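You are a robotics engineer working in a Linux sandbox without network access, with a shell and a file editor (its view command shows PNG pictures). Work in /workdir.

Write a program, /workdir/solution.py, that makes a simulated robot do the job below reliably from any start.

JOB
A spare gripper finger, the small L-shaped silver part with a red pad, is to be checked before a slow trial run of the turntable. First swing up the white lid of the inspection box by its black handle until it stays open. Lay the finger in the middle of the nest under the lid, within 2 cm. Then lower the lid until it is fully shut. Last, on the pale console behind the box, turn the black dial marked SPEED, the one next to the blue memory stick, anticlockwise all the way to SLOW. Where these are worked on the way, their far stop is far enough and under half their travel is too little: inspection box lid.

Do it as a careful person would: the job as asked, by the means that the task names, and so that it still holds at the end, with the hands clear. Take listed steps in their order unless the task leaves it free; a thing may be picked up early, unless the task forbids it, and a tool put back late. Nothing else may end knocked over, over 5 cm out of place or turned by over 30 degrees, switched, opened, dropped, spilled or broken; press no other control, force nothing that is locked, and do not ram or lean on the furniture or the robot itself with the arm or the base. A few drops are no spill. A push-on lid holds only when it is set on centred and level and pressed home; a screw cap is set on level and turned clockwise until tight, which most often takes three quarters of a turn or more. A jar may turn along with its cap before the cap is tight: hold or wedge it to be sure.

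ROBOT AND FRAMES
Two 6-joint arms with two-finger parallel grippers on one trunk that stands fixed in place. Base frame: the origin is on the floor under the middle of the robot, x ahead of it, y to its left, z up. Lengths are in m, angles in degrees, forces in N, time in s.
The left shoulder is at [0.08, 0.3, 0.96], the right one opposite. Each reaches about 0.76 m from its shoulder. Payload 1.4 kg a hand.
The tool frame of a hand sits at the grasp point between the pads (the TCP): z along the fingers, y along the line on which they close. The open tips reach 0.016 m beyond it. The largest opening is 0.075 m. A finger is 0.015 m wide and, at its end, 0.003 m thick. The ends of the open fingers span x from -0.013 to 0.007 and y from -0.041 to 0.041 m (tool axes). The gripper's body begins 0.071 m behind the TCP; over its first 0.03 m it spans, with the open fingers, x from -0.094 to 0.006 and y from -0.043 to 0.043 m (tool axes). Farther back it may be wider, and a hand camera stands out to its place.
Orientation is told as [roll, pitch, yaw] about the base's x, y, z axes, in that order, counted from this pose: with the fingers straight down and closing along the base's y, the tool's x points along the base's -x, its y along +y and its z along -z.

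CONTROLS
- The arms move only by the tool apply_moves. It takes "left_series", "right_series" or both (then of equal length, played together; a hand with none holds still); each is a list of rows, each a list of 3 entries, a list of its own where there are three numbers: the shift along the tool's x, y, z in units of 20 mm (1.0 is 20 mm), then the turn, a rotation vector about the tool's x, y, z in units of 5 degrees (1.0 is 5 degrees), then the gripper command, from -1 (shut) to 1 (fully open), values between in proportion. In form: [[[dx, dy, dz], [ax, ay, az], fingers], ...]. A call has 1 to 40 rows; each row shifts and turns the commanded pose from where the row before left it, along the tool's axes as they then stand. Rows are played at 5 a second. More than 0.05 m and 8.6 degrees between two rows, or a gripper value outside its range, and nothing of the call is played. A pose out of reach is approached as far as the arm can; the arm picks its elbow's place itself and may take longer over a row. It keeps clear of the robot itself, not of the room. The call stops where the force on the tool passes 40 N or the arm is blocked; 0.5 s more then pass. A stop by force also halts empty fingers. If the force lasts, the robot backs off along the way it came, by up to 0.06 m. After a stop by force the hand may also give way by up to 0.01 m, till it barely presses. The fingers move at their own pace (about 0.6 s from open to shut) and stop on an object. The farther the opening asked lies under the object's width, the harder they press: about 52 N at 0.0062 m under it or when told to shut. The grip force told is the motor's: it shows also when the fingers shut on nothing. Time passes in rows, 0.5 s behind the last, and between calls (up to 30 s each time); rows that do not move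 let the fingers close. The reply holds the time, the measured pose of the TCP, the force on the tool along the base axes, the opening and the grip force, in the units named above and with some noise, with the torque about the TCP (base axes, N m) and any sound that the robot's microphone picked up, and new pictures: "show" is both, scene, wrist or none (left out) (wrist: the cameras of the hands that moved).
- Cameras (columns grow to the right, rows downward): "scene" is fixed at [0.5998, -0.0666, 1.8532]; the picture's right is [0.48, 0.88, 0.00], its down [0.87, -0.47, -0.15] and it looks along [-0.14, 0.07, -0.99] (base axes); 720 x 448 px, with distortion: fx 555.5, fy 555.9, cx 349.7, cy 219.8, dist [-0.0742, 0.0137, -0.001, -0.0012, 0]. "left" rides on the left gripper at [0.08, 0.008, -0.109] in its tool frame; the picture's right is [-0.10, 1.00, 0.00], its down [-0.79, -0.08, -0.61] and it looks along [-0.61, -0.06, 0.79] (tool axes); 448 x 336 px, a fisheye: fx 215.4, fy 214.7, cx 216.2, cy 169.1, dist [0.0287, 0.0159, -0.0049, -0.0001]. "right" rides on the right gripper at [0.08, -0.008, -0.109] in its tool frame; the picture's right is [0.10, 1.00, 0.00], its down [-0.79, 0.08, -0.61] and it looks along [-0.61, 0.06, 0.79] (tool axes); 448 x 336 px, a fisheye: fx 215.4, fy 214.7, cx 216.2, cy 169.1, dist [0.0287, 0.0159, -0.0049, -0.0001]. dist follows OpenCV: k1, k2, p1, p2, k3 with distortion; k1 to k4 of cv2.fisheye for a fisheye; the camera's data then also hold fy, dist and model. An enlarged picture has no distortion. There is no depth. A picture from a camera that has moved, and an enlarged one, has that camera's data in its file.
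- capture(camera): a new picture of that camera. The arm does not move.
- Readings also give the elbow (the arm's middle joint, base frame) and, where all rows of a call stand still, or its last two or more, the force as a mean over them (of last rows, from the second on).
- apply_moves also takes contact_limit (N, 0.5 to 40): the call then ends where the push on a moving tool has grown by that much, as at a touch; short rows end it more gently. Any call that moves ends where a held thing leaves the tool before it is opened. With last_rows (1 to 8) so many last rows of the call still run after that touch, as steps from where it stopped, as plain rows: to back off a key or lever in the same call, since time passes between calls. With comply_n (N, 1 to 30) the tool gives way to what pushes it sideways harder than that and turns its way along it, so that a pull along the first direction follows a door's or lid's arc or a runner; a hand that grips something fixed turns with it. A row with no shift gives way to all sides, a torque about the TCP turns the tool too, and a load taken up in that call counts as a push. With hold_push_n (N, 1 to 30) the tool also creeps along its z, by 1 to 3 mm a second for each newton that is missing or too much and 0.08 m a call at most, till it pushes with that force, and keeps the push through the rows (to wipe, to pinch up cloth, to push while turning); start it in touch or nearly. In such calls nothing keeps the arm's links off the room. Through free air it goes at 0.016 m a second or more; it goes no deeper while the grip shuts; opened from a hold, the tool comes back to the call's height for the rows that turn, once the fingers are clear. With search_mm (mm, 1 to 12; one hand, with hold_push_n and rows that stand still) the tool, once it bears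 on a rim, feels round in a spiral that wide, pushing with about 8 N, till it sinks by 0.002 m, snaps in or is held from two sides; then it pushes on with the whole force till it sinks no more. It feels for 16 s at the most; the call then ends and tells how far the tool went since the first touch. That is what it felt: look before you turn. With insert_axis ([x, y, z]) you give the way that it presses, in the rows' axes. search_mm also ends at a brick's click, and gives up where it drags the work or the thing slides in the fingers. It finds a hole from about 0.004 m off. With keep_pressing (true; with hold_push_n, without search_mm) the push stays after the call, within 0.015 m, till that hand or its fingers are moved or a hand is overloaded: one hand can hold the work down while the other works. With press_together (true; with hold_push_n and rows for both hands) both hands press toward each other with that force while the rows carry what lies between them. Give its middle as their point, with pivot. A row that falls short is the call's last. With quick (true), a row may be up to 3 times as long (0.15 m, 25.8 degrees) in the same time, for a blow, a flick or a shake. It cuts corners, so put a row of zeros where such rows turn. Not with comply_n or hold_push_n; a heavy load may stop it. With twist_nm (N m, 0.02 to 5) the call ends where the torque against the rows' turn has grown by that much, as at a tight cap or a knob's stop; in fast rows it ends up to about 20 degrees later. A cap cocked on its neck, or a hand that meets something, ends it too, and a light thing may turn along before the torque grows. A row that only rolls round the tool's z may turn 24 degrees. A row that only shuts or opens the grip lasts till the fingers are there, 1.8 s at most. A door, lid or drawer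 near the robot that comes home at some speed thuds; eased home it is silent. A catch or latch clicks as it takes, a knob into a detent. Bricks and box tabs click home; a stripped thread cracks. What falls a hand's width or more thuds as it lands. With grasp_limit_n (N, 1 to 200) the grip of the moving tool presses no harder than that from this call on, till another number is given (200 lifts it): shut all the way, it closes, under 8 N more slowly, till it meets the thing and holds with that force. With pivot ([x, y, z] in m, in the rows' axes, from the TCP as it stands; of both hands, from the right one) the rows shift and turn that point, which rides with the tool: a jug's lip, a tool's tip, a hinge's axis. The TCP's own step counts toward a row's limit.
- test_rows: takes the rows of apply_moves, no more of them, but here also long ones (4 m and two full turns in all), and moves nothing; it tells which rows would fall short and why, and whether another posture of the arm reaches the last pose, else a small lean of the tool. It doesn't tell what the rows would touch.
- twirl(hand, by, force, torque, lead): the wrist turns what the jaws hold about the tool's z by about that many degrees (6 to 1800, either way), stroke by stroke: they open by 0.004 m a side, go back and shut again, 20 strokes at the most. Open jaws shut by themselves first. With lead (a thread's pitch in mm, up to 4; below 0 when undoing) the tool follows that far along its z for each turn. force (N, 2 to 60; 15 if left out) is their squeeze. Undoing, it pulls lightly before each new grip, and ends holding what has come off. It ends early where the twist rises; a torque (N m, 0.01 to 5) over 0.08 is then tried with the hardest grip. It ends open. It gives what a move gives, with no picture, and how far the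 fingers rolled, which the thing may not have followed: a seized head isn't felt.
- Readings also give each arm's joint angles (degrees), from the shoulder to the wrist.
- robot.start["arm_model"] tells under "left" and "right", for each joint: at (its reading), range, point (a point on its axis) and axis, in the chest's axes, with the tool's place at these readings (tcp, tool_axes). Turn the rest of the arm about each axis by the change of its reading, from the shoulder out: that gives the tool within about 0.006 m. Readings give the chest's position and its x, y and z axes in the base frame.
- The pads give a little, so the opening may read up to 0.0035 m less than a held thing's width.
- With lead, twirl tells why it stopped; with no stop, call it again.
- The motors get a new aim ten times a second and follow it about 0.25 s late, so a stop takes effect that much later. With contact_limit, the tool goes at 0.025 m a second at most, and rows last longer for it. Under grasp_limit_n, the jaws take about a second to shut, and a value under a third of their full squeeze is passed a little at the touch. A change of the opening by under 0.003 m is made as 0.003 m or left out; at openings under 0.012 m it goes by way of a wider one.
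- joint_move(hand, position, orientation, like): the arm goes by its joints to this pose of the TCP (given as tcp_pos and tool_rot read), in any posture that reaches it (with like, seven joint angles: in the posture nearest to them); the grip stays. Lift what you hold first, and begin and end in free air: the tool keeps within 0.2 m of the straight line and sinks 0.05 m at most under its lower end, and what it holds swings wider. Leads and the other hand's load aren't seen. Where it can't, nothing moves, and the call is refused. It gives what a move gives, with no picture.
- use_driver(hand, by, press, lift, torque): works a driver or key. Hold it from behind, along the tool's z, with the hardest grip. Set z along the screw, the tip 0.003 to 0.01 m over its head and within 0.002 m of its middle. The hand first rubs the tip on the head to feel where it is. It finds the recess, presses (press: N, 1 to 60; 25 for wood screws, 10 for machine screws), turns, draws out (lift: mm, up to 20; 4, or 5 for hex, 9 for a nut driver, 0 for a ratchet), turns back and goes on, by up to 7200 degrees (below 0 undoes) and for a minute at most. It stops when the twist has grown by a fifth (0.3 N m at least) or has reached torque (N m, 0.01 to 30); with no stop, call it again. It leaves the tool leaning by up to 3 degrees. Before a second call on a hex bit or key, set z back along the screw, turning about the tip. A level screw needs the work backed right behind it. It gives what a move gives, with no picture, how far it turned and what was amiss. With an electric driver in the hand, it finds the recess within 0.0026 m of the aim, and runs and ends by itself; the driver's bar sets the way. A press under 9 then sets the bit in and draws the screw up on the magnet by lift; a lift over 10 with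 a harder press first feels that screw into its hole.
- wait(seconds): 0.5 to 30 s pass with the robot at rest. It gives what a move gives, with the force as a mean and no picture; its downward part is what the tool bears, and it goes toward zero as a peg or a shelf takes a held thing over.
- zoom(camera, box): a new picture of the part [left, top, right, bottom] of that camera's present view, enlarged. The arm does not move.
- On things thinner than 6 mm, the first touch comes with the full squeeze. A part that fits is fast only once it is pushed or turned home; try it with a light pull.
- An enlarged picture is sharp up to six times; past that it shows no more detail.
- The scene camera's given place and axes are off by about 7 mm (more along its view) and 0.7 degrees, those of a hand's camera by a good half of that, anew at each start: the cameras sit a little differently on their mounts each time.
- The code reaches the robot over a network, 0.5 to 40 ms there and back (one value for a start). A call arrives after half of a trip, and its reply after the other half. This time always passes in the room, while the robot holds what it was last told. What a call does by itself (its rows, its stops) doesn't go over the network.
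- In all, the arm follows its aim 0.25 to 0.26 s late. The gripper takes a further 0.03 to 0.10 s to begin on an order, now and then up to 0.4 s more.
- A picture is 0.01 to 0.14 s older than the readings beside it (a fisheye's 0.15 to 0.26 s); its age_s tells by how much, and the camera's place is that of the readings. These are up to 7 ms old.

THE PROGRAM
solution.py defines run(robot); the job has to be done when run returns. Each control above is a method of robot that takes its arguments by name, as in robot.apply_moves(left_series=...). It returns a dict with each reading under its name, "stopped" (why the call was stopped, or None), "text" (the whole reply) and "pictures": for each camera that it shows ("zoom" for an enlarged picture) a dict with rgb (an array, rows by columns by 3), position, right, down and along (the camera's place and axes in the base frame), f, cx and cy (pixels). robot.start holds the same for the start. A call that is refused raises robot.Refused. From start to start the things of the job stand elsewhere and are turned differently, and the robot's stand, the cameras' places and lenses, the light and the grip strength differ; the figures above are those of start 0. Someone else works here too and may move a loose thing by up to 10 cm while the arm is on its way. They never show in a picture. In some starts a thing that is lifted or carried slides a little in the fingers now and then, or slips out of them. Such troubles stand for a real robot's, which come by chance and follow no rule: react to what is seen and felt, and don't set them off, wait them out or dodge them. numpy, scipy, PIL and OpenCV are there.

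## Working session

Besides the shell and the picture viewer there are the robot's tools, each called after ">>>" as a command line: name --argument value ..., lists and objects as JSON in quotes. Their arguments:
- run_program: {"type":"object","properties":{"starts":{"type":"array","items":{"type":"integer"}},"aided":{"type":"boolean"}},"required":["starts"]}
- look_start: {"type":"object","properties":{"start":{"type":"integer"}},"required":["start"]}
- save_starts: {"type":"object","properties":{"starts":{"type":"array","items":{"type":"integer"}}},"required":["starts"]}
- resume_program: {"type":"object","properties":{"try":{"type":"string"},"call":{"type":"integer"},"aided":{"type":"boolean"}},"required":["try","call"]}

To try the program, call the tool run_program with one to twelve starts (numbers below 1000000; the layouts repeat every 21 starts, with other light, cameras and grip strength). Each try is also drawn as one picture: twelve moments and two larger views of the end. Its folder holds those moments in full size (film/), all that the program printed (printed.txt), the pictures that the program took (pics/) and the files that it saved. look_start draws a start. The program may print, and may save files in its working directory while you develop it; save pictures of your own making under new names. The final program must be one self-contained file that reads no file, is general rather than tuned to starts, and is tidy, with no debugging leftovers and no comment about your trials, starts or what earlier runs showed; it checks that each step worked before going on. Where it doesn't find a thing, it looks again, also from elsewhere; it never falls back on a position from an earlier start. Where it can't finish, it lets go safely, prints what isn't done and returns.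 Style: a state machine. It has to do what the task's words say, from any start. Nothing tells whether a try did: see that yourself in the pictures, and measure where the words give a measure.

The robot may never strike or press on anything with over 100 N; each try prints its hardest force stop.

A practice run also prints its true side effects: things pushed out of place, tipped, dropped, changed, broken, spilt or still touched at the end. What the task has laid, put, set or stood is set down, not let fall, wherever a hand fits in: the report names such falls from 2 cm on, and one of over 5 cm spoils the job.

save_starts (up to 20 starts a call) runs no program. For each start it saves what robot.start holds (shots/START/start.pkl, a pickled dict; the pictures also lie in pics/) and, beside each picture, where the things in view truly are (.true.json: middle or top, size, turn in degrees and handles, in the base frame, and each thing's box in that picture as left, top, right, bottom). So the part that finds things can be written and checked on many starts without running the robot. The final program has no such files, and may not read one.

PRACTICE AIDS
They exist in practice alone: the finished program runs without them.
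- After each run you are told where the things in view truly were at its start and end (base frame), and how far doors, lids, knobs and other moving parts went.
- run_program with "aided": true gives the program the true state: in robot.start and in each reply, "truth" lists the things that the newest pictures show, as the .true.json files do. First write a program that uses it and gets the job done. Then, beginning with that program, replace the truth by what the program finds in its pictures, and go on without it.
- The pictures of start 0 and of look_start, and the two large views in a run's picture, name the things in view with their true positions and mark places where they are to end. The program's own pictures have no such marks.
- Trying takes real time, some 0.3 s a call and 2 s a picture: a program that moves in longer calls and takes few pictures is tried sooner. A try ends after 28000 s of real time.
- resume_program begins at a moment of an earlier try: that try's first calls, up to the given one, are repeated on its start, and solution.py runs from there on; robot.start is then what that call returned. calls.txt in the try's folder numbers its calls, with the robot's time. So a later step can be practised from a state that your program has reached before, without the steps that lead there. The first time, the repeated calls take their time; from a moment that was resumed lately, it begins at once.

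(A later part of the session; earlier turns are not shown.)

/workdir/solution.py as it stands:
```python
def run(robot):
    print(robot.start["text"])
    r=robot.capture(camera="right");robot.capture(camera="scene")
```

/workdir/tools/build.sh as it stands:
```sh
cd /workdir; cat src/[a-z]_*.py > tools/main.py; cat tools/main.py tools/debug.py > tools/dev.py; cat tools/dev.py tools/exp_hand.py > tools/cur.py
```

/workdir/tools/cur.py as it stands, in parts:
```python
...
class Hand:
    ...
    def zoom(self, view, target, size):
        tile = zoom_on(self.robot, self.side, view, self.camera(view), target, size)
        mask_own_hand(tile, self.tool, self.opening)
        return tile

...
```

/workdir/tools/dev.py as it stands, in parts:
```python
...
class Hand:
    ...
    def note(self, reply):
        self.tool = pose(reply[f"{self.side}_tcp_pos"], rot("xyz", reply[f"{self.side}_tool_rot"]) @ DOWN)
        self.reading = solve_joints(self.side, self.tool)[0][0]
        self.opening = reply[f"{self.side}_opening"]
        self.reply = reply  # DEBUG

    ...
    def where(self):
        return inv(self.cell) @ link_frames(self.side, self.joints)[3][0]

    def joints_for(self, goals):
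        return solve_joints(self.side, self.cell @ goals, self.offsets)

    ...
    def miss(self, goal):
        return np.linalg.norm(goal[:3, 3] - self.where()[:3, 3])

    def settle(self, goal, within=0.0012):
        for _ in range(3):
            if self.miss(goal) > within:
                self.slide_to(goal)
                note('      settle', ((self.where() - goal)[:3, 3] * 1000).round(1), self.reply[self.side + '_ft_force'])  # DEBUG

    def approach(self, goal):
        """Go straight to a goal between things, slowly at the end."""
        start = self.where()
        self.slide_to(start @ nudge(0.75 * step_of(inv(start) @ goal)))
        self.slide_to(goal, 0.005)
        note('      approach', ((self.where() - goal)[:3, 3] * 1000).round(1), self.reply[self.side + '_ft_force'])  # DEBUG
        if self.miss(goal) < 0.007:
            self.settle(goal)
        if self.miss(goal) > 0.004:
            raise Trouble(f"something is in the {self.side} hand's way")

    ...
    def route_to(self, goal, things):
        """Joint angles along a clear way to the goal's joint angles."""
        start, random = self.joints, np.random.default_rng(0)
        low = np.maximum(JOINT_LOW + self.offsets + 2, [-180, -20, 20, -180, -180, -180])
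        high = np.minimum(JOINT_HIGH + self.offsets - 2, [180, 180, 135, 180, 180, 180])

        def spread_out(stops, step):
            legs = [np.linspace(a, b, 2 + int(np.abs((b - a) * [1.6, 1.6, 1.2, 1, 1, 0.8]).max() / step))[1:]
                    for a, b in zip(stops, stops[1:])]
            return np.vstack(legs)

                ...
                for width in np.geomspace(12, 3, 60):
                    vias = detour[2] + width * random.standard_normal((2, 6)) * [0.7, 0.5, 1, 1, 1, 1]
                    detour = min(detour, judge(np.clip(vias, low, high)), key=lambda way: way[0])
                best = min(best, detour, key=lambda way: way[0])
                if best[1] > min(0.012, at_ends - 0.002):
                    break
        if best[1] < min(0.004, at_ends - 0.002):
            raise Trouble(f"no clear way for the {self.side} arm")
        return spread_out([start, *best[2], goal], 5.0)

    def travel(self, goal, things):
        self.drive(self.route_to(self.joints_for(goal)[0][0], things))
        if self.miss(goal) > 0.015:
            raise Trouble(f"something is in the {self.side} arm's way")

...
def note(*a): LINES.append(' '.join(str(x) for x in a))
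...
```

>>> resume_program --try "020_start301" --call 83

```text
start 301: the program ran to its end; ended at 252 s after 2 calls; force stops 0; side effects: none; picture: runs/022_start301/film.png
truly, at the start (base frame, m): inspection box lid middle [0.64, 0.066, 0.874], turned to -0.0 degrees (shut 0.0, open 95.0); gripper finger middle [0.64, 0.256, 0.808], turned -90.0 degrees; speed dial middle [0.632, -0.256, 0.872], turned to 50.0 degrees (shut 0.0, open 100.0); check button middle [0.59, 0.153, 0.831], slid to -0.0 (shut 0.0, open 0.003); memory stick middle [0.57, -0.256, 0.89], turned -180.0 degrees; save button middle [0.578, -0.145, 0.863], slid to -0.0 (shut 0.0, open 0.003); reset button middle [0.63, -0.145, 0.863], slid to -0.0 (shut 0.0, open 0.003); home button middle [0.682, -0.145, 0.863], slid to -0.0 (shut 0.0, open 0.003); direction dial middle [0.714, -0.256, 0.872], turned to 0.0 degrees (shut 0.0, open 90.0); socket screw middle [0.772, 0.145, 0.805], turned 68.0 degrees
truly, at the end (base frame, m): inspection box lid middle [0.64, 0.066, 0.874], turned to -0.0 degrees (shut 0.0, open 95.0); speed dial middle [0.632, -0.256, 0.872], turned to 50.0 degrees (shut 0.0, open 100.0); memory stick middle [0.57, -0.256, 0.89], turned -180.0 degrees; direction dial middle [0.714, -0.256, 0.872], turned to 0.0 degrees (shut 0.0, open 90.0); reset button middle [0.63, -0.145, 0.863], slid to -0.0 (shut 0.0, open 0.003); save button middle [0.578, -0.145, 0.863], slid to -0.0 (shut 0.0, open 0.003); home button middle [0.682, -0.145, 0.863], slid to -0.0 (shut 0.0, open 0.003); start button middle [0.734, -0.145, 0.863], slid to -0.0 (shut 0.0, open 0.003); mode dial middle [0.791, -0.256, 0.872], turned to 0.0 degrees (shut 0.0,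 open 90.0); main switch middle [0.865, -0.256, 0.872], turned to 90.0 degrees (shut 0.0, open 90.0); emergency stop knob middle [0.914, -0.144, 0.891], slid to 0.0 (shut 0.0, open 0.008); check button middle [0.59, 0.153, 0.831], slid to -0.0 (shut 0.0, open 0.003); iron plate middle [0.865, -0.015, 0.816], turned -178.0 degrees; socket screw middle [0.778, 0.078, 0.805], turned -112.0 degrees; dust cap middle [0.985, -0.035, 0.813], turned -180.0 degrees; socket screw middle [0.772, 0.145, 0.805], turned 68.0 degrees
truly, parts that move: inspection box lid turns from 0 (shut) to 95 (open) degrees: -0 at the start, -0 to -0 on the way, -0 at the end; speed dial turns from 0 (shut) to 100 (open) degrees: 50 at the start, 50 to 50 on the way, 50 at the end; check button slides from 0 (shut) to 3 (open) mm: -0 at the start, -0 to -0 on the way, -0 at the end; save button slides from 0 (shut) to 3 (open) mm: -0 at the start, -0 to -0 on the way, -0 at the end; reset button slides from 0 (shut) to 3 (open) mm: -0 at the start, -0 to -0 on the way, -0 at the end; home button slides from 0 (shut) to 3 (open) mm: -0 at the start, -0 to -0 on the way, -0 at the end; direction dial turns from 0 (shut) to 90 (open) degrees: 0 at the start, 0 to 0 on the way, 0 at the end; start button slides from 0 (shut) to 3 (open) mm: -0 at the start, -0 to -0 on the way, -0 at the end
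clock: 251.9
left_tcp_pos: [0.2787, 0.3011, 0.9174]
left_tool_rot: [-0.2, -0.8, 0.3]
left_ft_force: [1.2, 0.1, 0.6]
left_wrist_torque: [0.0, -0.02, -0.01]
left_opening: 0.0751
left_grasp_force: 0.0
left_joint angles: [-0.4, -0.9, 0.0, 119.8, 60.3, 89.8, -0.2]
left_elbow: [0.0762, 0.3002, 1.224]
right_tcp_pos: [0.6248, -0.2536, 0.9157]
right_tool_rot: [23.7, -25.5, -96.0]
right_ft_force: [-0.1, -1.2, -0.3]
right_wrist_torque: [0.03, -0.01, 0.05]
right_opening: 0.0297
right_grasp_force: 0.0
right_joint angles: [9.0, 53.4, 0.0, 44.7, 62.8, 119.0, 94.6]
right_elbow: [0.289, -0.2637, 1.1171]
right joints allow a turn about the tool's z of: [20.0, -20.0]
chest position: [0.0001, -0.0, 0.9598]
chest axes: [[1.0, 0.0, 0.0], [0.0, 1.0, 0.0], [0.0, 0.0, 1.0]]
```

```bash
cd /workdir; python - <<'E'
p='src/f_hand.py';s=open(p).read()
s=s.replace('''        return spread_out([start, *best[2], goal], 5.0)
''','''        way = spread_out([start, *best[2], goal], 5.0)
        return np.vstack([way[:-2], goal + np.linspace(1, 0, 7)[1:, None] ** 2 * (way[-3] - goal)])
''')
s=s.replace('''        """Joint angles along a clear way to the goal's joint angles."""''','''        """Joint angles along a clear way to the goal's joint angles, slowing down at the end."""''')
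s=s.replace('''        if self.miss(goal) > 0.015:
''','''        note('      travel', ((self.where() - goal)[:3, 3] * 1000).round(1), (self.joints - self.joints_for(goal)[0][0]).round(1), self.trend)  # DEBUG
        if self.miss(goal) > 0.018:
''')
s=s.replace('''    def settle(self, goal, within=0.0012):
        for _ in range(3):
            if self.miss(goal) > within:''','''    def settle(self, goal):
        for _ in range(4):
            if self.miss(goal) > 0.002:''')
s=s.replace("if self.miss(goal) < 0.007:","if self.miss(goal) < 0.009:").replace("if self.miss(goal) > 0.004:","if self.miss(goal) > 0.006:")
open(p,'w').write(s)
E
sh tools/build.sh; cp tools/dev.py solution.py
```

```text
(no output)
```

>>> run_program --starts '[311,312,313,314,315,316,317,322]'

```text
start 311: the program ran to its end; ended at 287 s after 91 calls; force stops 0; side effects: none; picture: runs/023_start311/film.png
truly, at the start (base frame, m): inspection box lid middle [0.37, 0.535, 0.874], turned to -0.0 degrees (shut 0.0, open 95.0); gripper finger middle [0.354, 0.723, 0.808], turned -45.0 degrees; speed dial middle [0.593, 0.301, 0.872], turned to 50.0 degrees (shut 0.0, open 100.0); check button middle [0.274, 0.561, 0.831], slid to -0.0 (shut 0.0, open 0.003); socket screw middle [0.408, 0.684, 0.805], turned 113.0 degrees; socket screw middle [0.46, 0.641, 0.805], turned -67.0 degrees; iron plate middle [0.502, 0.742, 0.816], turned -139.0 degrees; save button middle [0.476, 0.342, 0.863], slid to -0.0 (shut 0.0, open 0.003); reset button middle [0.513, 0.378, 0.863], slid to -0.0 (shut 0.0, open 0.003); iron plate middle [0.587, 0.636, 0.816], turned -133.0 degrees; home button middle [0.549, 0.415, 0.863], slid to -0.0 (shut 0.0, open 0.003); start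 button middle [0.586, 0.452, 0.863], slid to -0.0 (shut 0.0, open 0.003)
truly, at the end (base frame, m): inspection box lid middle [0.37, 0.535, 0.874], turned to -0.0 degrees (shut 0.0, open 95.0); inspection box nest top [0.373, 0.532, 0.824], turned -135.0 degrees; speed dial middle [0.593, 0.301, 0.872], turned to 0.0 degrees (shut 0.0, open 100.0); save button middle [0.476, 0.342, 0.863], slid to -0.0 (shut 0.0, open 0.003); reset button middle [0.513, 0.378, 0.863], slid to -0.0 (shut 0.0, open 0.003); memory stick middle [0.549, 0.257, 0.89], turned -135.0 degrees; check button middle [0.274, 0.561, 0.831], slid to -0.0 (shut 0.0, open 0.003); home button middle [0.549, 0.415, 0.863], slid to -0.0 (shut 0.0, open 0.003); start button middle [0.586, 0.452, 0.863], slid to -0.0 (shut 0.0, open 0.003); direction dial middle [0.651, 0.359, 0.872], turned to 0.0 degrees (shut 0.0, open 90.0); socket screw middle [0.46, 0.641, 0.805], turned -67.0 degrees; socket screw middle [0.408, 0.684, 0.805], turned 114.0 degrees; mode dial middle [0.705, 0.414, 0.872], turned to 0.0 degrees (shut 0.0, open 90.0)
truly, parts that move: inspection box lid turns from 0 (shut) to 95 (open) degrees: -0 at the start, -0 to 95 on the way, -0 at the end; speed dial turns from 0 (shut) to 100 (open) degrees: 50 at the start, -0 to 50 on the way, 0 at the end; check button slides from 0 (shut) to 3 (open) mm: -0 at the start, -0 to -0 on the way, -0 at the end; save button slides from 0 (shut) to 3 (open) mm: -0 at the start, -0 to -0 on the way, -0 at the end; reset button slides from 0 (shut) to 3 (open) mm: -0 at the start, -0 to -0 on the way, -0 at the end; home button slides from 0 (shut) to 3 (open) mm: -0 at the start, -0 to -0 on the way, -0 at the end; start button slides from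 0 (shut) to 3 (open) mm: -0 at the start, -0 to -0 on the way, -0 at the end; direction dial turns from 0 (shut) to 90 (open) degrees: 0 at the start, 0 to 0 on the way, 0 at the end
Could not lay the finger in the nest: the left arm stopped short (stopped in row 5 (left hand): the held thing left the tool; the commanded pose is now the measured one).

start 312: the program ran to its end; ended at 257 s after 85 calls; force stops 5, the hardest at 40 N; side effects: none; picture: runs/023_start312/film.png
truly, at the start (base frame, m): inspection box lid middle [0.59, 0.066, 0.874], turned to -0.0 degrees (shut 0.0, open 95.0); gripper finger middle [0.737, 0.24, 0.808], turned -90.0 degrees; speed dial middle [0.582, -0.256, 0.872], turned to 50.0 degrees (shut 0.0, open 100.0); check button middle [0.54, 0.153, 0.831], slid to -0.0 (shut 0.0, open 0.003); memory stick middle [0.52, -0.256, 0.89], turned -180.0 degrees; save button middle [0.528, -0.145, 0.863], slid to -0.0 (shut 0.0, open 0.003); reset button middle [0.58, -0.145, 0.863], slid to -0.0 (shut 0.0, open 0.003); direction dial middle [0.664, -0.256, 0.872], turned to 0.0 degrees (shut 0.0, open 90.0); home button middle [0.632, -0.145, 0.863], slid to -0.0 (shut 0.0, open 0.003); socket screw middle [0.722, 0.145, 0.805], turned 68.0 degrees; socket screw middle [0.728, 0.078, 0.805], turned -112.0 degrees; start button middle [0.684, -0.145, 0.863], slid to -0.0 (shut 0.0, open 0.003); mode dial middle [0.741, -0.256, 0.872], turned to 0.0 degrees (shut 0.0, open 90.0)
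truly, at the end (base frame, m): inspection box lid middle [0.59, 0.066, 0.874], turned to -0.0 degrees (shut 0.0, open 95.0); gripper finger middle [0.593, 0.061, 0.832], turned -170.0 degrees; inspection box nest top [0.59, 0.063, 0.824], turned -180.0 degrees; speed dial middle [0.582, -0.256, 0.872], turned to 50.0 degrees (shut 0.0, open 100.0); memory stick middle [0.52, -0.256, 0.89], turned -180.0 degrees; save button middle [0.528, -0.145, 0.863], slid to -0.0 (shut 0.0, open 0.003); check button middle [0.54, 0.153, 0.831], slid to -0.0 (shut 0.0, open 0.003); reset button middle [0.58, -0.145, 0.863], slid to -0.0 (shut 0.0, open 0.003); home button middle [0.632, -0.145, 0.863], slid to -0.0 (shut 0.0, open 0.003); direction dial middle [0.664, -0.256, 0.872], turned to 0.0 degrees (shut 0.0, open 90.0); start button middle [0.684, -0.145, 0.863], slid to -0.0 (shut 0.0, open 0.003)
truly, parts that move: inspection box lid turns from 0 (shut) to 95 (open) degrees: -0 at the start, -0 to 88 on the way, -0 at the end; speed dial turns from 0 (shut) to 100 (open) degrees: 50 at the start, 50 to 50 on the way, 50 at the end; check button slides from 0 (shut) to 3 (open) mm: -0 at the start, -0 to -0 on the way, -0 at the end; save button slides from 0 (shut) to 3 (open) mm: -0 at the start, -0 to -0 on the way, -0 at the end; reset button slides from 0 (shut) to 3 (open) mm: -0 at the start, -0 to -0 on the way, -0 at the end; direction dial turns from 0 (shut) to 90 (open) degrees: 0 at the start, 0 to 0 on the way, 0 at the end; home button slides from 0 (shut) to 3 (open) mm: -0 at the start, -0 to -0 on the way, -0 at the end; start button slides from 0 (shut) to 3 (open) mm: -0 at the start, -0 to -0 on the way, -0 at the end
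Could not turn the SPEED dial to SLOW: the right arm stopped short (stopped in row 8 (right hand): the force on the tool passed its limit at 40 N (the readings are from after the stop); the commanded pose is now the measured one).
Could not turn the SPEED dial to SLOW: something is in the right arm's way.
Could not turn the SPEED dial to SLOW: the right arm stopped short (out of reach).
Could not turn the SPEED dial to SLOW: the right arm stopped short (out of reach).
Could not turn the SPEED dial to SLOW: the right arm stopped short (stopped in row 16 (right hand): the force on the tool passed its limit at 40 N (the readings are from after the stop); the commanded pose is now the measured one).
Not done: turn the SPEED dial to SLOW; take the hands clear

start 313: the program ran to its end; ended at 281 s after 93 calls; force stops 0; side effects: none; picture: runs/023_start313/film.png
truly, at the start (base frame, m): inspection box lid middle [0.64, 0.116, 0.874], turned to -0.0 degrees (shut 0.0, open 95.0); gripper finger middle [0.686, 0.327, 0.808], turned -90.0 degrees; speed dial middle [0.632, -0.206, 0.872], turned to 50.0 degrees (shut 0.0, open 100.0); check button middle [0.59, 0.203, 0.831], slid to -0.0 (shut 0.0, open 0.003); memory stick middle [0.57, -0.206, 0.89], turned -180.0 degrees; save button middle [0.578, -0.095, 0.863], slid to -0.0 (shut 0.0, open 0.003); reset button middle [0.63, -0.095, 0.863], slid to -0.0 (shut 0.0, open 0.003); socket screw middle [0.772, 0.195, 0.805], turned 68.0 degrees; direction dial middle [0.714, -0.206, 0.872], turned to 0.0 degrees (shut 0.0, open 90.0); socket screw middle [0.778, 0.128, 0.805], turned -112.0 degrees; home button middle [0.682, -0.095, 0.863], slid to -0.0 (shut 0.0, open 0.003)
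truly, at the end (base frame, m): inspection box lid middle [0.64, 0.116, 0.874], turned to -0.0 degrees (shut 0.0, open 95.0); speed dial middle [0.632, -0.206, 0.872], turned to -0.0 degrees (shut 0.0, open 100.0); memory stick middle [0.57, -0.206, 0.89], turned -180.0 degrees; check button middle [0.59, 0.203, 0.831], slid to -0.0 (shut 0.0, open 0.003); save button middle [0.578, -0.095, 0.863], slid to -0.0 (shut 0.0, open 0.003); reset button middle [0.63, -0.095, 0.863], slid to -0.0 (shut 0.0, open 0.003); direction dial middle [0.714, -0.206, 0.872], turned to 0.0 degrees (shut 0.0, open 90.0)
truly, parts that move: inspection box lid turns from 0 (shut) to 95 (open) degrees: -0 at the start, -0 to 94.2 on the way, -0 at the end; speed dial turns from 0 (shut) to 100 (open) degrees: 50 at the start, -0 to 50 on the way, -0 at the end; check button slides from 0 (shut) to 3 (open) mm: -0 at the start, -0 to -0 on the way, -0 at the end; save button slides from 0 (shut) to 3 (open) mm: -0 at the start, -0 to -0 on the way, -0 at the end; reset button slides from 0 (shut) to 3 (open) mm: -0 at the start, -0 to -0 on the way, -0 at the end; direction dial turns from 0 (shut) to 90 (open) degrees: 0 at the start, 0 to 0 on the way, 0 at the end; home button slides from 0 (shut) to 3 (open) mm: -0 at the start, -0 to -0 on the way, -0 at the end; start button slides from 0 (shut) to 3 (open) mm: -0 at the start, -0 to -0 on the way, -0 at the end
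Could not pick up the finger: something is in the left hand's way.

start 314: the program ran to its end; ended at 246 s after 87 calls; force stops 0; side effects: none; picture: runs/023_start314/film.png
truly, at the start (base frame, m): inspection box lid middle [0.59, 0.016, 0.874], turned to -0.0 degrees (shut 0.0, open 95.0); gripper finger middle [0.744, 0.193, 0.808], turned -90.0 degrees; speed dial middle [0.582, -0.306, 0.872], turned to 50.0 degrees (shut 0.0, open 100.0); memory stick middle [0.52, -0.306, 0.89], turned -180.0 degrees; check button middle [0.54, 0.103, 0.831], slid to -0.0 (shut 0.0, open 0.003); save button middle [0.528, -0.195, 0.863], slid to -0.0 (shut 0.0, open 0.003); reset button middle [0.58, -0.195, 0.863], slid to -0.0 (shut 0.0, open 0.003); home button middle [0.632, -0.195, 0.863], slid to -0.0 (shut 0.0, open 0.003); direction dial middle [0.664, -0.306, 0.872], turned to 0.0 degrees (shut 0.0, open 90.0); socket screw middle [0.722, 0.095, 0.805], turned 68.0 degrees; start button middle [0.684, -0.195, 0.863], slid to -0.0 (shut 0.0, open 0.003); mode dial middle [0.741, -0.306, 0.872], turned to 0.0 degrees (shut 0.0, open 90.0); socket screw middle [0.728, 0.028, 0.805], turned -112.0 degrees
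truly, at the end (base frame, m): inspection box lid middle [0.59, 0.016, 0.874], turned to -0.0 degrees (shut 0.0, open 95.0); gripper finger middle [0.591, 0.008, 0.832], turned -170.0 degrees; inspection box nest top [0.59, 0.013, 0.824], turned -180.0 degrees; speed dial middle [0.582, -0.306, 0.872], turned to -0.0 degrees (shut 0.0, open 100.0); memory stick middle [0.52, -0.306, 0.89], turned -180.0 degrees; save button middle [0.528, -0.195, 0.863], slid to -0.0 (shut 0.0, open 0.003); reset button middle [0.58, -0.195, 0.863], slid to -0.0 (shut 0.0, open 0.003); check button middle [0.54, 0.103, 0.831], slid to -0.0 (shut 0.0, open 0.003); home button middle [0.632, -0.195, 0.863], slid to -0.0 (shut 0.0, open 0.003); direction dial middle [0.664, -0.306, 0.872], turned to 0.0 degrees (shut 0.0, open 90.0); start button middle [0.684, -0.195, 0.863], slid to -0.0 (shut 0.0, open 0.003)
truly, parts that move: inspection box lid turns from 0 (shut) to 95 (open) degrees: -0 at the start, -0 to 95 on the way, -0 at the end; speed dial turns from 0 (shut) to 100 (open) degrees: 50 at the start, -0 to 50 on the way, -0 at the end; check button slides from 0 (shut) to 3 (open) mm: -0 at the start, -0 to -0 on the way, -0 at the end; save button slides from 0 (shut) to 3 (open) mm: -0 at the start, -0 to -0 on the way, -0 at the end; reset button slides from 0 (shut) to 3 (open) mm: -0 at the start, -0 to -0 on the way, -0 at the end; home button slides from 0 (shut) to 3 (open) mm: -0 at the start, -0 to -0 on the way, -0 at the end; direction dial turns from 0 (shut) to 90 (open) degrees: 0 at the start, 0 to 0 on the way, 0 at the end; start button slides from 0 (shut) to 3 (open) mm: -0 at the start, -0 to -0 on the way, -0 at the end

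start 315: the program ran to its end; ended at 293 s after 92 calls; force stops 0; side effects: none; picture: runs/023_start315/film.png
truly, at the start (base frame, m): inspection box lid middle [0.59, 0.016, 0.874], turned to -0.0 degrees (shut 0.0, open 95.0); gripper finger middle [0.698, 0.267, 0.808], turned -90.0 degrees; speed dial middle [0.582, -0.306, 0.872], turned to 50.0 degrees (shut 0.0, open 100.0); memory stick middle [0.52, -0.306, 0.89], turned -180.0 degrees; save button middle [0.528, -0.195, 0.863], slid to -0.0 (shut 0.0, open 0.003); check button middle [0.54, 0.103, 0.831], slid to -0.0 (shut 0.0, open 0.003); reset button middle [0.58, -0.195, 0.863], slid to -0.0 (shut 0.0, open 0.003); home button middle [0.632, -0.195, 0.863], slid to -0.0 (shut 0.0, open 0.003); direction dial middle [0.664, -0.306, 0.872], turned to 0.0 degrees (shut 0.0, open 90.0); socket screw middle [0.722, 0.095, 0.805], turned 68.0 degrees; start button middle [0.684, -0.195, 0.863], slid to -0.0 (shut 0.0, open 0.003); mode dial middle [0.741, -0.306, 0.872], turned to 0.0 degrees (shut 0.0, open 90.0); socket screw middle [0.728, 0.028, 0.805], turned -112.0 degrees
truly, at the end (base frame, m): inspection box lid middle [0.59, 0.016, 0.874], turned to -0.0 degrees (shut 0.0, open 95.0); gripper finger middle [0.59, 0.011, 0.832], turned -149.0 degrees; inspection box nest top [0.59, 0.013, 0.824], turned -180.0 degrees; speed dial middle [0.582, -0.306, 0.872], turned to -0.0 degrees (shut 0.0, open 100.0); memory stick middle [0.52, -0.306, 0.89], turned -180.0 degrees; save button middle [0.528, -0.195, 0.863], slid to -0.0 (shut 0.0, open 0.003); reset button middle [0.58, -0.195, 0.863], slid to -0.0 (shut 0.0, open 0.003); check button middle [0.54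, 0.103, 0.831], slid to -0.0 (shut 0.0, open 0.003); home button middle [0.632, -0.195, 0.863], slid to -0.0 (shut 0.0, open 0.003); direction dial middle [0.664, -0.306, 0.872], turned to 0.0 degrees (shut 0.0, open 90.0); start button middle [0.684, -0.195, 0.863], slid to -0.0 (shut 0.0, open 0.003)
truly, parts that move: inspection box lid turns from 0 (shut) to 95 (open) degrees: -0 at the start, -0 to 95 on the way, -0 at the end; speed dial turns from 0 (shut) to 100 (open) degrees: 50 at the start, -0 to 51 on the way, -0 at the end; save button slides from 0 (shut) to 3 (open) mm: -0 at the start, -0 to -0 on the way, -0 at the end; check button slides from 0 (shut) to 3 (open) mm: -0 at the start, -0 to -0 on the way, -0 at the end; reset button slides from 0 (shut) to 3 (open) mm: -0 at the start, -0 to -0 on the way, -0 at the end; home button slides from 0 (shut) to 3 (open) mm: -0 at the start, -0 to -0 on the way, -0 at the end; direction dial turns from 0 (shut) to 90 (open) degrees: 0 at the start, 0 to 0 on the way, 0 at the end; start button slides from 0 (shut) to 3 (open) mm: -0 at the start, -0 to -0 on the way, -0 at the end
Could not lay the finger in the nest: the left arm stopped short (stopped in row 17 (left hand): the held thing left the tool; the commanded pose is now the measured one).

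start 316: the program ran to its end; ended at 230 s after 78 calls; force stops 0; side effects: none; picture: runs/023_start316/film.png
truly, at the start (base frame, m): inspection box lid middle [0.59, 0.016, 0.874], turned to -0.0 degrees (shut 0.0, open 95.0); gripper finger middle [0.611, 0.195, 0.808], turned -90.0 degrees; speed dial middle [0.582, -0.306, 0.872], turned to 50.0 degrees (shut 0.0, open 100.0); memory stick middle [0.52, -0.306, 0.89], turned -180.0 degrees; save button middle [0.528, -0.195, 0.863], slid to -0.0 (shut 0.0, open 0.003); check button middle [0.54, 0.103, 0.831], slid to -0.0 (shut 0.0, open 0.003); reset button middle [0.58, -0.195, 0.863], slid to -0.0 (shut 0.0, open 0.003); home button middle [0.632, -0.195, 0.863], slid to -0.0 (shut 0.0, open 0.003); direction dial middle [0.664, -0.306, 0.872], turned to 0.0 degrees (shut 0.0, open 90.0); socket screw middle [0.722, 0.095, 0.805], turned 68.0 degrees; start button middle [0.684, -0.195, 0.863], slid to -0.0 (shut 0.0, open 0.003); socket screw middle [0.728, 0.028, 0.805], turned -112.0 degrees; mode dial middle [0.741, -0.306, 0.872], turned to 0.0 degrees (shut 0.0, open 90.0)
truly, at the end (base frame, m): inspection box lid middle [0.59, 0.016, 0.874], turned to 0.0 degrees (shut 0.0, open 95.0); gripper finger middle [0.593, 0.016, 0.832], turned -160.0 degrees; inspection box nest top [0.59, 0.013, 0.824], turned -180.0 degrees; speed dial middle [0.582, -0.306, 0.872], turned to -0.0 degrees (shut 0.0, open 100.0); memory stick middle [0.52, -0.306, 0.89], turned -180.0 degrees; save button middle [0.528, -0.195, 0.863], slid to -0.0 (shut 0.0, open 0.003); reset button middle [0.58, -0.195, 0.863], slid to -0.0 (shut 0.0, open 0.003); check button middle [0.54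, 0.103, 0.831], slid to -0.0 (shut 0.0, open 0.003); home button middle [0.632, -0.195, 0.863], slid to -0.0 (shut 0.0, open 0.003); direction dial middle [0.664, -0.306, 0.872], turned to 0.0 degrees (shut 0.0, open 90.0); start button middle [0.684, -0.195, 0.863], slid to -0.0 (shut 0.0, open 0.003)
truly, parts that move: inspection box lid turns from 0 (shut) to 95 (open) degrees: -0 at the start, -0 to 95 on the way, 0 at the end; speed dial turns from 0 (shut) to 100 (open) degrees: 50 at the start, -0 to 50.7 on the way, -0 at the end; save button slides from 0 (shut) to 3 (open) mm: -0 at the start, -0 to -0 on the way, -0 at the end; check button slides from 0 (shut) to 3 (open) mm: -0 at the start, -0 to -0 on the way, -0 at the end; reset button slides from 0 (shut) to 3 (open) mm: -0 at the start, -0 to -0 on the way, -0 at the end; home button slides from 0 (shut) to 3 (open) mm: -0 at the start, -0 to -0 on the way, -0 at the end; direction dial turns from 0 (shut) to 90 (open) degrees: 0 at the start, 0 to 0 on the way, 0 at the end; start button slides from 0 (shut) to 3 (open) mm: -0 at the start, -0 to -0 on the way, -0 at the end

start 317: the program ran to its end; ended at 248 s after 80 calls; force stops 0; side effects: none; picture: runs/023_start317/film.png
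truly, at the start (base frame, m): inspection box lid middle [0.64, 0.116, 0.874], turned to -0.0 degrees (shut 0.0, open 95.0); gripper finger middle [0.721, 0.332, 0.808], turned -90.0 degrees; speed dial middle [0.632, -0.206, 0.872], turned to 50.0 degrees (shut 0.0, open 100.0); check button middle [0.59, 0.203, 0.831], slid to -0.0 (shut 0.0, open 0.003); memory stick middle [0.57, -0.206, 0.89], turned -180.0 degrees; save button middle [0.578, -0.095, 0.863], slid to -0.0 (shut 0.0, open 0.003); reset button middle [0.63, -0.095, 0.863], slid to -0.0 (shut 0.0, open 0.003); socket screw middle [0.772, 0.195, 0.805], turned 68.0 degrees; direction dial middle [0.714, -0.206, 0.872], turned to 0.0 degrees (shut 0.0, open 90.0); home button middle [0.682, -0.095, 0.863], slid to -0.0 (shut 0.0, open 0.003); socket screw middle [0.778, 0.128, 0.805], turned -112.0 degrees
truly, at the end (base frame, m): inspection box lid middle [0.64, 0.116, 0.874], turned to -0.0 degrees (shut 0.0, open 95.0); speed dial middle [0.632, -0.206, 0.872], turned to -0.0 degrees (shut 0.0, open 100.0); memory stick middle [0.57, -0.206, 0.89], turned -180.0 degrees; check button middle [0.59, 0.203, 0.831], slid to -0.0 (shut 0.0, open 0.003); save button middle [0.578, -0.095, 0.863], slid to -0.0 (shut 0.0, open 0.003); reset button middle [0.63, -0.095, 0.863], slid to -0.0 (shut 0.0, open 0.003); direction dial middle [0.714, -0.206, 0.872], turned to 0.0 degrees (shut 0.0, open 90.0)
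truly, parts that move: inspection box lid turns from 0 (shut) to 95 (open) degrees: -0 at the start, -0 to 94.5 on the way, -0 at the end; speed dial turns from 0 (shut) to 100 (open) degrees: 50 at the start, -0 to 50 on the way, -0 at the end; check button slides from 0 (shut) to 3 (open) mm: -0 at the start, -0 to -0 on the way, -0 at the end; save button slides from 0 (shut) to 3 (open) mm: -0 at the start, -0 to -0 on the way, -0 at the end; reset button slides from 0 (shut) to 3 (open) mm: -0 at the start, -0 to -0 on the way, -0 at the end; direction dial turns from 0 (shut) to 90 (open) degrees: 0 at the start, 0 to 0 on the way, 0 at the end; home button slides from 0 (shut) to 3 (open) mm: -0 at the start, -0 to -0 on the way, -0 at the end; start button slides from 0 (shut) to 3 (open) mm: -0 at the start, -0 to -0 on the way, -0 at the end

start 322: the program ran to its end; ended at 251 s after 79 calls; force stops 0; side effects: none; picture: runs/023_start322/film.png
truly, at the start (base frame, m): inspection box lid middle [0.64, 0.066, 0.874], turned to -0.0 degrees (shut 0.0, open 95.0); gripper finger middle [0.64, 0.256, 0.808], turned -90.0 degrees; speed dial middle [0.632, -0.256, 0.872], turned to 50.0 degrees (shut 0.0, open 100.0); check button middle [0.59, 0.153, 0.831], slid to -0.0 (shut 0.0, open 0.003); memory stick middle [0.57, -0.256, 0.89], turned -180.0 degrees; save button middle [0.578, -0.145, 0.863], slid to -0.0 (shut 0.0, open 0.003); reset button middle [0.63, -0.145, 0.863], slid to -0.0 (shut 0.0, open 0.003); home button middle [0.682, -0.145, 0.863], slid to -0.0 (shut 0.0, open 0.003); direction dial middle [0.714, -0.256, 0.872], turned to 0.0 degrees (shut 0.0, open 90.0); socket screw middle [0.772, 0.145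, 0.805], turned 68.0 degrees
truly, at the end (base frame, m): inspection box lid middle [0.64, 0.066, 0.874], turned to 0.0 degrees (shut 0.0, open 95.0); gripper finger middle [0.642, 0.062, 0.832], turned -148.0 degrees; inspection box nest top [0.64, 0.063, 0.824], turned -180.0 degrees; speed dial middle [0.632, -0.256, 0.872], turned to -0.0 degrees (shut 0.0, open 100.0); memory stick middle [0.57, -0.256, 0.89], turned -180.0 degrees; save button middle [0.578, -0.145, 0.863], slid to -0.0 (shut 0.0, open 0.003); check button middle [0.59, 0.153, 0.831], slid to -0.0 (shut 0.0, open 0.003); reset button middle [0.63, -0.145, 0.863], slid to -0.0 (shut 0.0, open 0.003); home button middle [0.682, -0.145, 0.863], slid to -0.0 (shut 0.0, open 0.003); direction dial middle [0.714, -0.256, 0.872], turned to 0.0 degrees (shut 0.0, open 90.0)
truly, parts that move: inspection box lid turns from 0 (shut) to 95 (open) degrees: -0 at the start, -0 to 92.5 on the way, 0 at the end; speed dial turns from 0 (shut) to 100 (open) degrees: 50 at the start, -0 to 50 on the way, -0 at the end; check button slides from 0 (shut) to 3 (open) mm: -0 at the start, -0 to -0 on the way, -0 at the end; save button slides from 0 (shut) to 3 (open) mm: -0 at the start, -0 to -0 on the way, -0 at the end; reset button slides from 0 (shut) to 3 (open) mm: -0 at the start, -0 to -0 on the way, -0 at the end; home button slides from 0 (shut) to 3 (open) mm: -0 at the start, -0 to -0 on the way, -0 at the end; direction dial turns from 0 (shut) to 90 (open) degrees: 0 at the start, 0 to 0 on the way, 0 at the end; start button slides from 0 (shut) to 3 (open) mm: -0 at the start, -0 to -0 on the way, -0 at the end
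```

```bash
cd /workdir/runs; cut -c1-260 023_start312/log.txt | grep -v "settle\|approach"
```

```text
SURVEY 0.0 0.0
  scene share 0.54
OPEN_LID 0.0 0.0
TEXT left 9.5 ['the right forearm leant on something, up to 4 N'] [-1.  1.  1.] [-0.  0.  0.] [ -0.  -0. 120.  60.  90.   0.]
      travel [-0.3  0.2 -2.3] [ 0.1 -0.2  0.9 -0.7  0.  -0.3] [-1.  1. -1.  1.  1. -1.]
   look right moved [  5.7 -15.6 -25.9] dq [-0.7  0.7  1.5  5.  -1.3 -2. ] share [0.41, 0.4] mount 0.66
   lid 0.0 share 0.43
  plan right 1.594915420378048 [  0.01  65.     0.   -75.  ]
      travel [ 2.  -0.2  2.4] [-0.1  0.5 -1.5  0.9  0.   0.2] [ 1.  1. -1. -1.  1. -1.]
   look right moved [ 0.   0.2 -1.3] dq [-0.6  0.5  1.7  5.2 -1.7 -1.8] share [0.45] mount 0.66
   at handle t 34.5 at [  8.5  38.9 917.4] hd -0 pitch 65 aim-tool [  1.  -3. -10.] F [1.0, 1.3, 1.6] T [-0.06, 0.09, 0.02] open 0.038 gf 0.2 []
   handle t 37.2 at [  8.9  37.9 913.6] hd -0 pitch 65 aim-tool [ 1. -2. -6.] F [0.7, 2.9, 1.1] T [-0.16, 0.08, -0.04] open 0.0096 gf 21.1 []
ODD right 50.7 [] [15. 23. -1.] [-4.  4.  0.] [ 16.  37. 120. -71.  78.  80.]
[[ 46.  56.  52.   8. 131.  27.]
 [ 40.  39.  78.  -9. 119.  38.]
 [ 32.  29.  98. -25. 105.  50.]
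 [ 22.  29. 112. -46.  92.  64.]
 [ 18.  33. 117. -58.  86.  72.]
 [ 17.  34. 118. -61.  84.  74.]
 [ 17.  35. 119. -63.  84.  75.]
 [ 16.  36. 119. -64.  83.  76.]
 [ 16.  36. 120. -66.  82.  77.]
 [ 15.  37. 120. -68.  82.  79.]
 [ 15.  38. 120. -69.  81.  80.]]
   swung 88.5 t 50.7 at [   1.5 -145.8  942. ] hd 13 pitch 11 aim-tool [  9. -17. -20.] F [-4.7, -0.4, 5.7] T [-0.13, 0.32, 0.02] open 0.01 gf 22.1 []
      travel [ 1.5 -0.2  0.1] [-0.3  0.8 -1.6  1.  -0.5 -0.1] [ 1.  1. -1.  1.  1. -1.]
   look right moved [ 0.5 -0.5  0.7] dq [-0.7  0.5  1.6  5.3 -1.6 -1.6] share [0.45] mount 0.66
   lid 88.3 share 0.42
FIND_FINGER 9.5 63.7
   tile [0.04 0.22 0.8 ] share 0.00 None
   tile [0.14 0.22 0.8 ] share 0.45 [147.1 174.  808. ] yaw 0 up 1
TAKE_FINGER 9.5 74.3
      travel [-0.6  2.  -4.4] [-0.2  0.2  0.4 -0.2 -0.3 -0.4] [ 1.  1. -1. -1.  1.  1.]
   look left moved [ 8.  11.7 -7.1] dq [-0.9  0.3  0.4  2.2  2.4 -0.9] share [0.35, 0.35] mount 0.55
  plan left 2.21242631056943 (0.03, 0.052, 'hd 0 pitch 46', 'hd -80 pitch 46')
      travel [ 0.4 -6.6  2.1] [ 0.6 -0.3  0.4 -0.6  0.3  0.8] [-1.  1. -1.  1.  1. -1.]
   look left moved [ 2.3 -9.8  0.5] dq [-0.1 -0.3  1.1  3.   2.8  0.4] share [0.37] mount 0.55
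   close share 0.41 [147.2 174.3 809.3] yaw 0 up 1
   at finger t 107.8 at [118.4 173.6 819.8] hd 0 pitch 46 aim-tool [ -2.   1. -10.] F [-0.8, -0.5, 1.1] T [0.04, 0.06, -0.01] open 0.052 gf 0.1 []
   gripped t 109.8 at [118.3 172.6 818.4] hd 0 pitch 46 aim-tool [-2.  2. -9.] F [-7.6, -0.1, 1.0] T [0.0, -0.08, -0.05] open 0.0296 gf 27.8 []
LAY_FINGER 109.8 74.3
   lifted t 111.3 at [116.7 173.2 843.4] hd 0 pitch 46 aim-tool [ 2.  1. 10.] F [-9.1, 0.0, -2.3] T [-0.02, -0.08, -0.04] open 0.0296 gf 27.9 []
   carried t 115.6 at [ -4.5  25.6 860.3] hd -80 pitch 46 aim-tool [-2. -2. -6.] F [-8.7, 1.4, -1.7] T [0.04, -0.04, 0.07] open 0.0296 gf 27.7 []
   look left moved [-1.1  4.1 -0.3] dq [-0.2 -0.1  0.5  3.9  3.1  0.7] share [0.37] mount 0.55
   down t 122.2 at [ -4.3  23.2 841.7] hd -80 pitch 47 aim-tool [ -4.   3. -12.] F [4.3, -1.6, 2.1] T [0.13, 0.08, 0.08] open 0.0296 gf 28.2 []
FIND_FINGER 125.2 74.3
   tile [0.  0.  0.8] share 0.47 [  3.2  -5.1 832. ] yaw -80 up 1
SHUT_LID 130.4 74.3
      travel [ 3.1 -1.2  4.5] [-0.3 -0.1 -0.6 -0.1  0.2 -0. ] [-1.  1. -1. -1. -1.  1.]
   look right moved [ 0.6 -1.   0.2] dq [-0.7  0.5  1.6  5.3 -1.5 -1.4] share [0.46] mount 0.66
   lid 88.2 share 0.45
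  plan right 1.5949154203780438 [  0.01  65.   -20.   -75.  ]
      travel [-2.1  0.8 -2.9] [ 0.2 -0.3  0.2  0.9  0.1 -0. ] [-1.  1.  1. -1.  1.  1.]
   look right moved [9.3 4.2 0.6] dq [-0.1  2.  -1.   6.6 -1.3 -0.8] share [0.46] mount 0.66
   at handle t 161.7 at [  10.9 -145.3  945.6] hd -0 pitch 17 aim-tool [ 1.  1. -4.] F [-5.0, -3.0, 2.2] T [-0.03, 0.04, 0.05] open 0.0388 gf 0.0 []
   handle t 165.2 at [  12.1 -144.8  945. ] hd 1 pitch 17 aim-tool [ 0.  1. -4.] F [-2.5, -1.7, 0.5] T [-0.01, 0.0, 0.01] open 0.01 gf 17.5 []
   swung -2.3 t 178.4 at [  8.6  42.5 916.9] hd 0 pitch 60 aim-tool [  1.   3. -12.] F [-7.0, -8.4, 2.0] T [0.11, 0.01, 0.11] open 0.01 gf 17.8 []
      travel [-1.5 -1.4 -1.7] [ 0.1 -0.2  0.6  0.   0.2  0.1] [-1. -1. -1.  1. -1.  1.]
   look right moved [ 0.1 -1.6 -2. ] dq [-0.1  2.  -0.8  6.7 -1.  -0.7] share [0.41] mount 0.66
   lid 0.0 share 0.37
TURN_DIAL 130.4 187.9
      travel [17.   3.7  0.7] [-0.1  0.5 -0.6 -3.7 -0.3 -0.1] [-1.  1. -1.  1. -1. -1.]
   look right moved [-4.5  3.3  4. ] dq [ 0.   1.8 -1.1  6.3 -0.4 -0.1] share [0.32, 0.43] mount 0.66
   dial 49.6 share 0.37
  plan right 0.5438960115092502 [49.55837395 25.         30.         10.          0.        ]
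TROUBLE the right arm stopped short (stopped in row 8 (right hand): the force on the tool passed its limit at 40 N (the readings are from after the stop); the commanded pose is now the measured one)
ODD right 213.5 ['stops so far: 2, the hardest at 40 N', 'stopped in row 1 (right hand): the force on the tool passed its limit at 40 N (the readings are from after the stop); the commanded pose is now the measured one'] [-2. 26. 19.] [-6. -1.  0.] [ 28.  44. 
[[ 28.  42.  27.  67.  86. -96.]]
TURN_DIAL 130.4 213.5
ODD right 218.6 ['stops so far: 2, the hardest at 40 N'] [  4. -31. -10.] [ 8.  2. -0.] [  12.   45.   43.   75.   86. -107.]
[[  25.   45.   31.   72.   86.  -98.]
 [  13.   46.   42.   82.   87. -107.]]
      travel [26.9  8.2  3.7] [ 0.1 -0.   0.2 -6.9 -0.5  0.1] [-1.  1.  1.  1.  1. -1.]
TROUBLE something is in the right arm's way
[[  12.   46.   37.   78.   86. -108.]]
TURN_DIAL 130.4 220.4
[[  13.   45.   35.   75.   86. -107.]
 [  13.   44.   43.   83.   87. -107.]]
TROUBLE the right arm stopped short (out of reach)
[[  12.   44.   38.   79.   86. -108.]]
TURN_DIAL 130.4 224.8
TROUBLE the right arm stopped short (out of reach)
[[  14.   42.   47.   80.   85. -108.]]
TURN_DIAL 130.4 231.0
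      travel [ 5.5  9.7 10.4] [ 0.9 -3.7  4.8 -5.2 -0.1 -0.8] [0. 0. 0. 0. 0. 0.]
   look right moved [ 1.1  1.2 -0.6] dq [ 0.   1.9 -1.1  6.  -0.6 -0.3] share [0.42] mount 0.66
   dial 50.4 share 0.35
  plan right 0.5438960115092517 [50.35423122 25.         30.         10.          0.        ]
TEXT right 246.1 ['stops so far: 3, the hardest at 40 N', 'stopped in row 16 (right hand): the force on the tool passed its limit at 40 N (the readings are from after the stop); the commanded pose is now the measured one'] [ 108.  -12. -106.] [ -53.   13. -135
TROUBLE the right arm stopped short (stopped in row 16 (right hand): the force on the tool passed its limit at 40 N (the readings are from after the stop); the commanded pose is now the measured one)
TEXT right 246.9 ['stops so far: 4, the hardest at 40 N', 'stopped in row 1 (right hand): the force on the tool passed its limit at 40 N (the readings are from after the stop); the commanded pose is now the measured one'] [7. 3. 8.] [-1.  1.  0.] [ 24.  49.  3
ODD right 248.5 ['stops so far: 5, the hardest at 40 N', 'stopped in row 3 (right hand): the force on the tool passed its limit at 40 N (the readings are from after the stop); the commanded pose is now the measured one'] [17. -8. 46.] [-0.  1.  0.] [ 24.  49. 
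[[ 24.  54.  17.  76.  76. -35.]]
```

View /workdir/runs/023_start312/film.png

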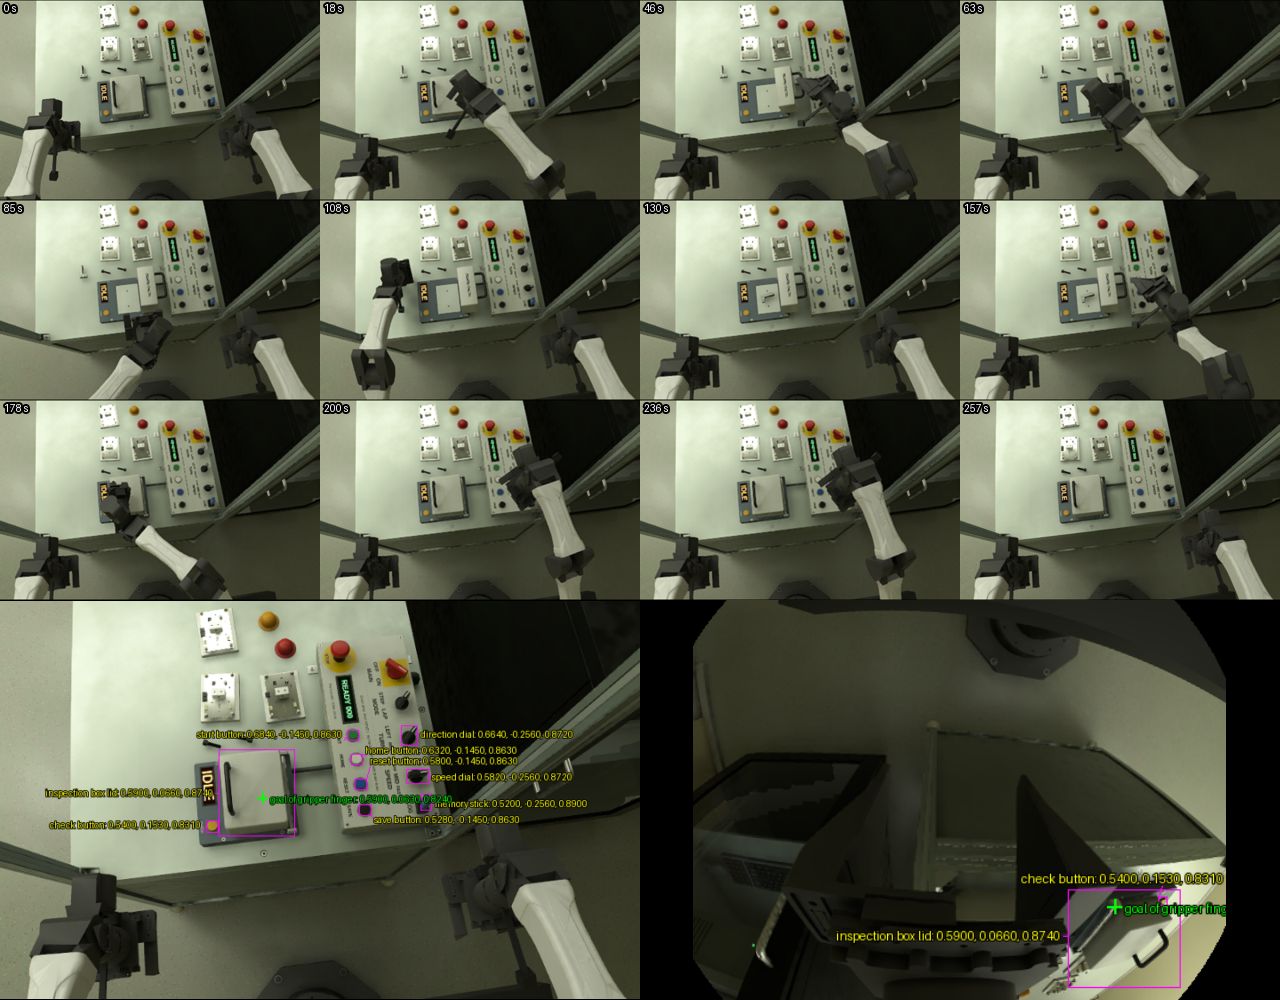

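```bash
cd /workdir/runs; sed -n '/TURN_DIAL/,$p' 023_start312/log.txt | grep "^ODD\|^TEXT" | sed 's/the force on the tool passed its limit at 40 N (the readings are from after the stop); the commanded pose is now the measured one//'; awk '$2>186' 023_start312/calls.txt | tr '\n' ';'; grep -h "leant\|lean" 02[03]*/log.txt | cut -c1-200; cat 023_start312/printed.txt | head -3; cat > ../solution.py <<'E'
def run(robot):
    print(robot.start["text"])
    r=robot.capture(camera="right");robot.capture(camera="scene");robot.capture(camera="left")
    robot.zoom(camera="scene",box=[380,110,720,330])
E
```

```text
TEXT right 212.5 ["right hand out of reach, approached as far as the arm can: row 7 (row 7: the arm can't take that pose from this posture; short by 0.041 m and 5.0 degrees)", 'stops so far: 1, the hardest at 40 N', 'stopped in row 8 (right hand): '] [ 72.  51. -95.] [ 44.  19. 159.] [ 28.  42.  27.  67.  86. -96.]
ODD right 213.5 ['stops so far: 2, the hardest at 40 N', 'stopped in row 1 (right hand): '] [-2. 26. 19.] [-6. -1.  0.] [ 28.  44.  28.  70.  85. -96.]
ODD right 218.6 ['stops so far: 2, the hardest at 40 N'] [  4. -31. -10.] [ 8.  2. -0.] [  12.   45.   43.   75.   86. -107.]
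ODD right 220.4 ['right hand out of reach, approached as far as the arm can: row 3 (row 3: joint 4 at its end (1 is at the shoulder); short by 0.007 m and 0.0 degrees)', 'stops so far: 2, the hardest at 40 N'] [ 14. -53. -17.] [14.  5. -1.] [  12.   46.   30.   70.   86. -107.]
ODD right 223.4 ['right hand out of reach, approached as far as the arm can: row 2 (row 2: joint 4 at its end (1 is at the shoulder); short by 0.02 m and 5.0 degrees)', 'stops so far: 2, the hardest at 40 N'] [ 14. -41. -13.] [10.  2. -0.] [  12.   44.   41.   74.   86. -107.]
ODD right 224.8 ['right hand out of reach, approached as far as the arm can: row 1 (row 1: joint 4 at its end (1 is at the shoulder); short by 0.015 m and 1.0 degrees)', 'stops so far: 2, the hardest at 40 N'] [-5.  5. 28.] [0. 0. 0.] [  12.   42.   42.   76.   86. -107.]
TEXT right 229.3 ['right hand out of reach, approached as far as the arm can: row 8 (row 8: joint 4 at its end (1 is at the shoulder); short by 0.007 m and 1.0 degrees)', 'stops so far: 2, the hardest at 40 N'] [-22.  -1.  10.] [ 1. -2. -3.] [  14.   41.   50.   78.   85. -108.]
ODD right 231.0 ['right hand out of reach, approached as far as the arm can: row 2 (row 2: joint 4 at its end (1 is at the shoulder); short by 0.006 m and 0.0 degrees)', 'stops so far: 2, the hardest at 40 N'] [-3.  4. 27.] [1. 0. 0.] [  14.   40.   50.   78.   86. -108.]
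TEXT right 235.4 ['right hand out of reach, approached as far as the arm can: row 9 (row 9: joint 4 at its end (1 is at the shoulder); short by 0.01 m and 1.0 degrees)', 'stops so far: 2, the hardest at 40 N'] [-10. -12.  -2.] [ 3.  0. -3.] [  13.   41.   47.   77.   87. -108.]
TEXT right 246.1 ['stops so far: 3, the hardest at 40 N', 'stopped in row 16 (right hand): '] [ 108.  -12. -106.] [ -53.   13. -135.] [ 24.  48.  29.  68.  76. -35.]
TEXT right 246.9 ['stops so far: 4, the hardest at 40 N', 'stopped in row 1 (right hand): '] [7. 3. 8.] [-1.  1.  0.] [ 24.  49.  30.  68.  76. -35.]
ODD right 248.5 ['stops so far: 5, the hardest at 40 N', 'stopped in row 3 (right hand): '] [17. -8. 46.] [-0.  1.  0.] [ 24.  49.  31.  67.  76. -35.]
59 186.9 s apply_moves;60 187.9 s wait;61 187.9 s capture;62 200.2 s apply_moves;63 201.2 s wait;64 201.3 s capture;65 205.7 s zoom;66 212.5 s apply_moves;67 213.5 s apply_moves;68 218.6 s apply_moves;69 219.3 s apply_moves;70 220.4 s apply_moves;71 223.4 s apply_moves;72 224.1 s apply_moves;73 224.8 s apply_moves;74 229.3 s apply_moves;75 230.0 s apply_moves;76 231.0 s apply_moves;77 235.4 s apply_moves;78 236.4 s wait;79 236.4 s capture;80 238.0 s zoom;81 246.1 s apply_moves;82 246.9 s apply_moves;83 247.6 s apply_moves;84 248.5 s apply_moves;85 256.9 s apply_moves;TEXT left 9.5 ['the right forearm leant on something, up to 4 N'] [-1.  1.  1.] [-0.  0.  0.] [ -0.  -0. 120.  60.  90.   0.]
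Could not turn the SPEED dial to SLOW: the right arm stopped short (stopped in row 8 (right hand): the force on the tool passed its limit at 40 N (the readings are from after the stop); the commanded pose is now the measured one).
Could not turn the SPEED dial to SLOW: something is in the right arm's way.
Could not turn the SPEED dial to SLOW: the right arm stopped short (out of reach).
```

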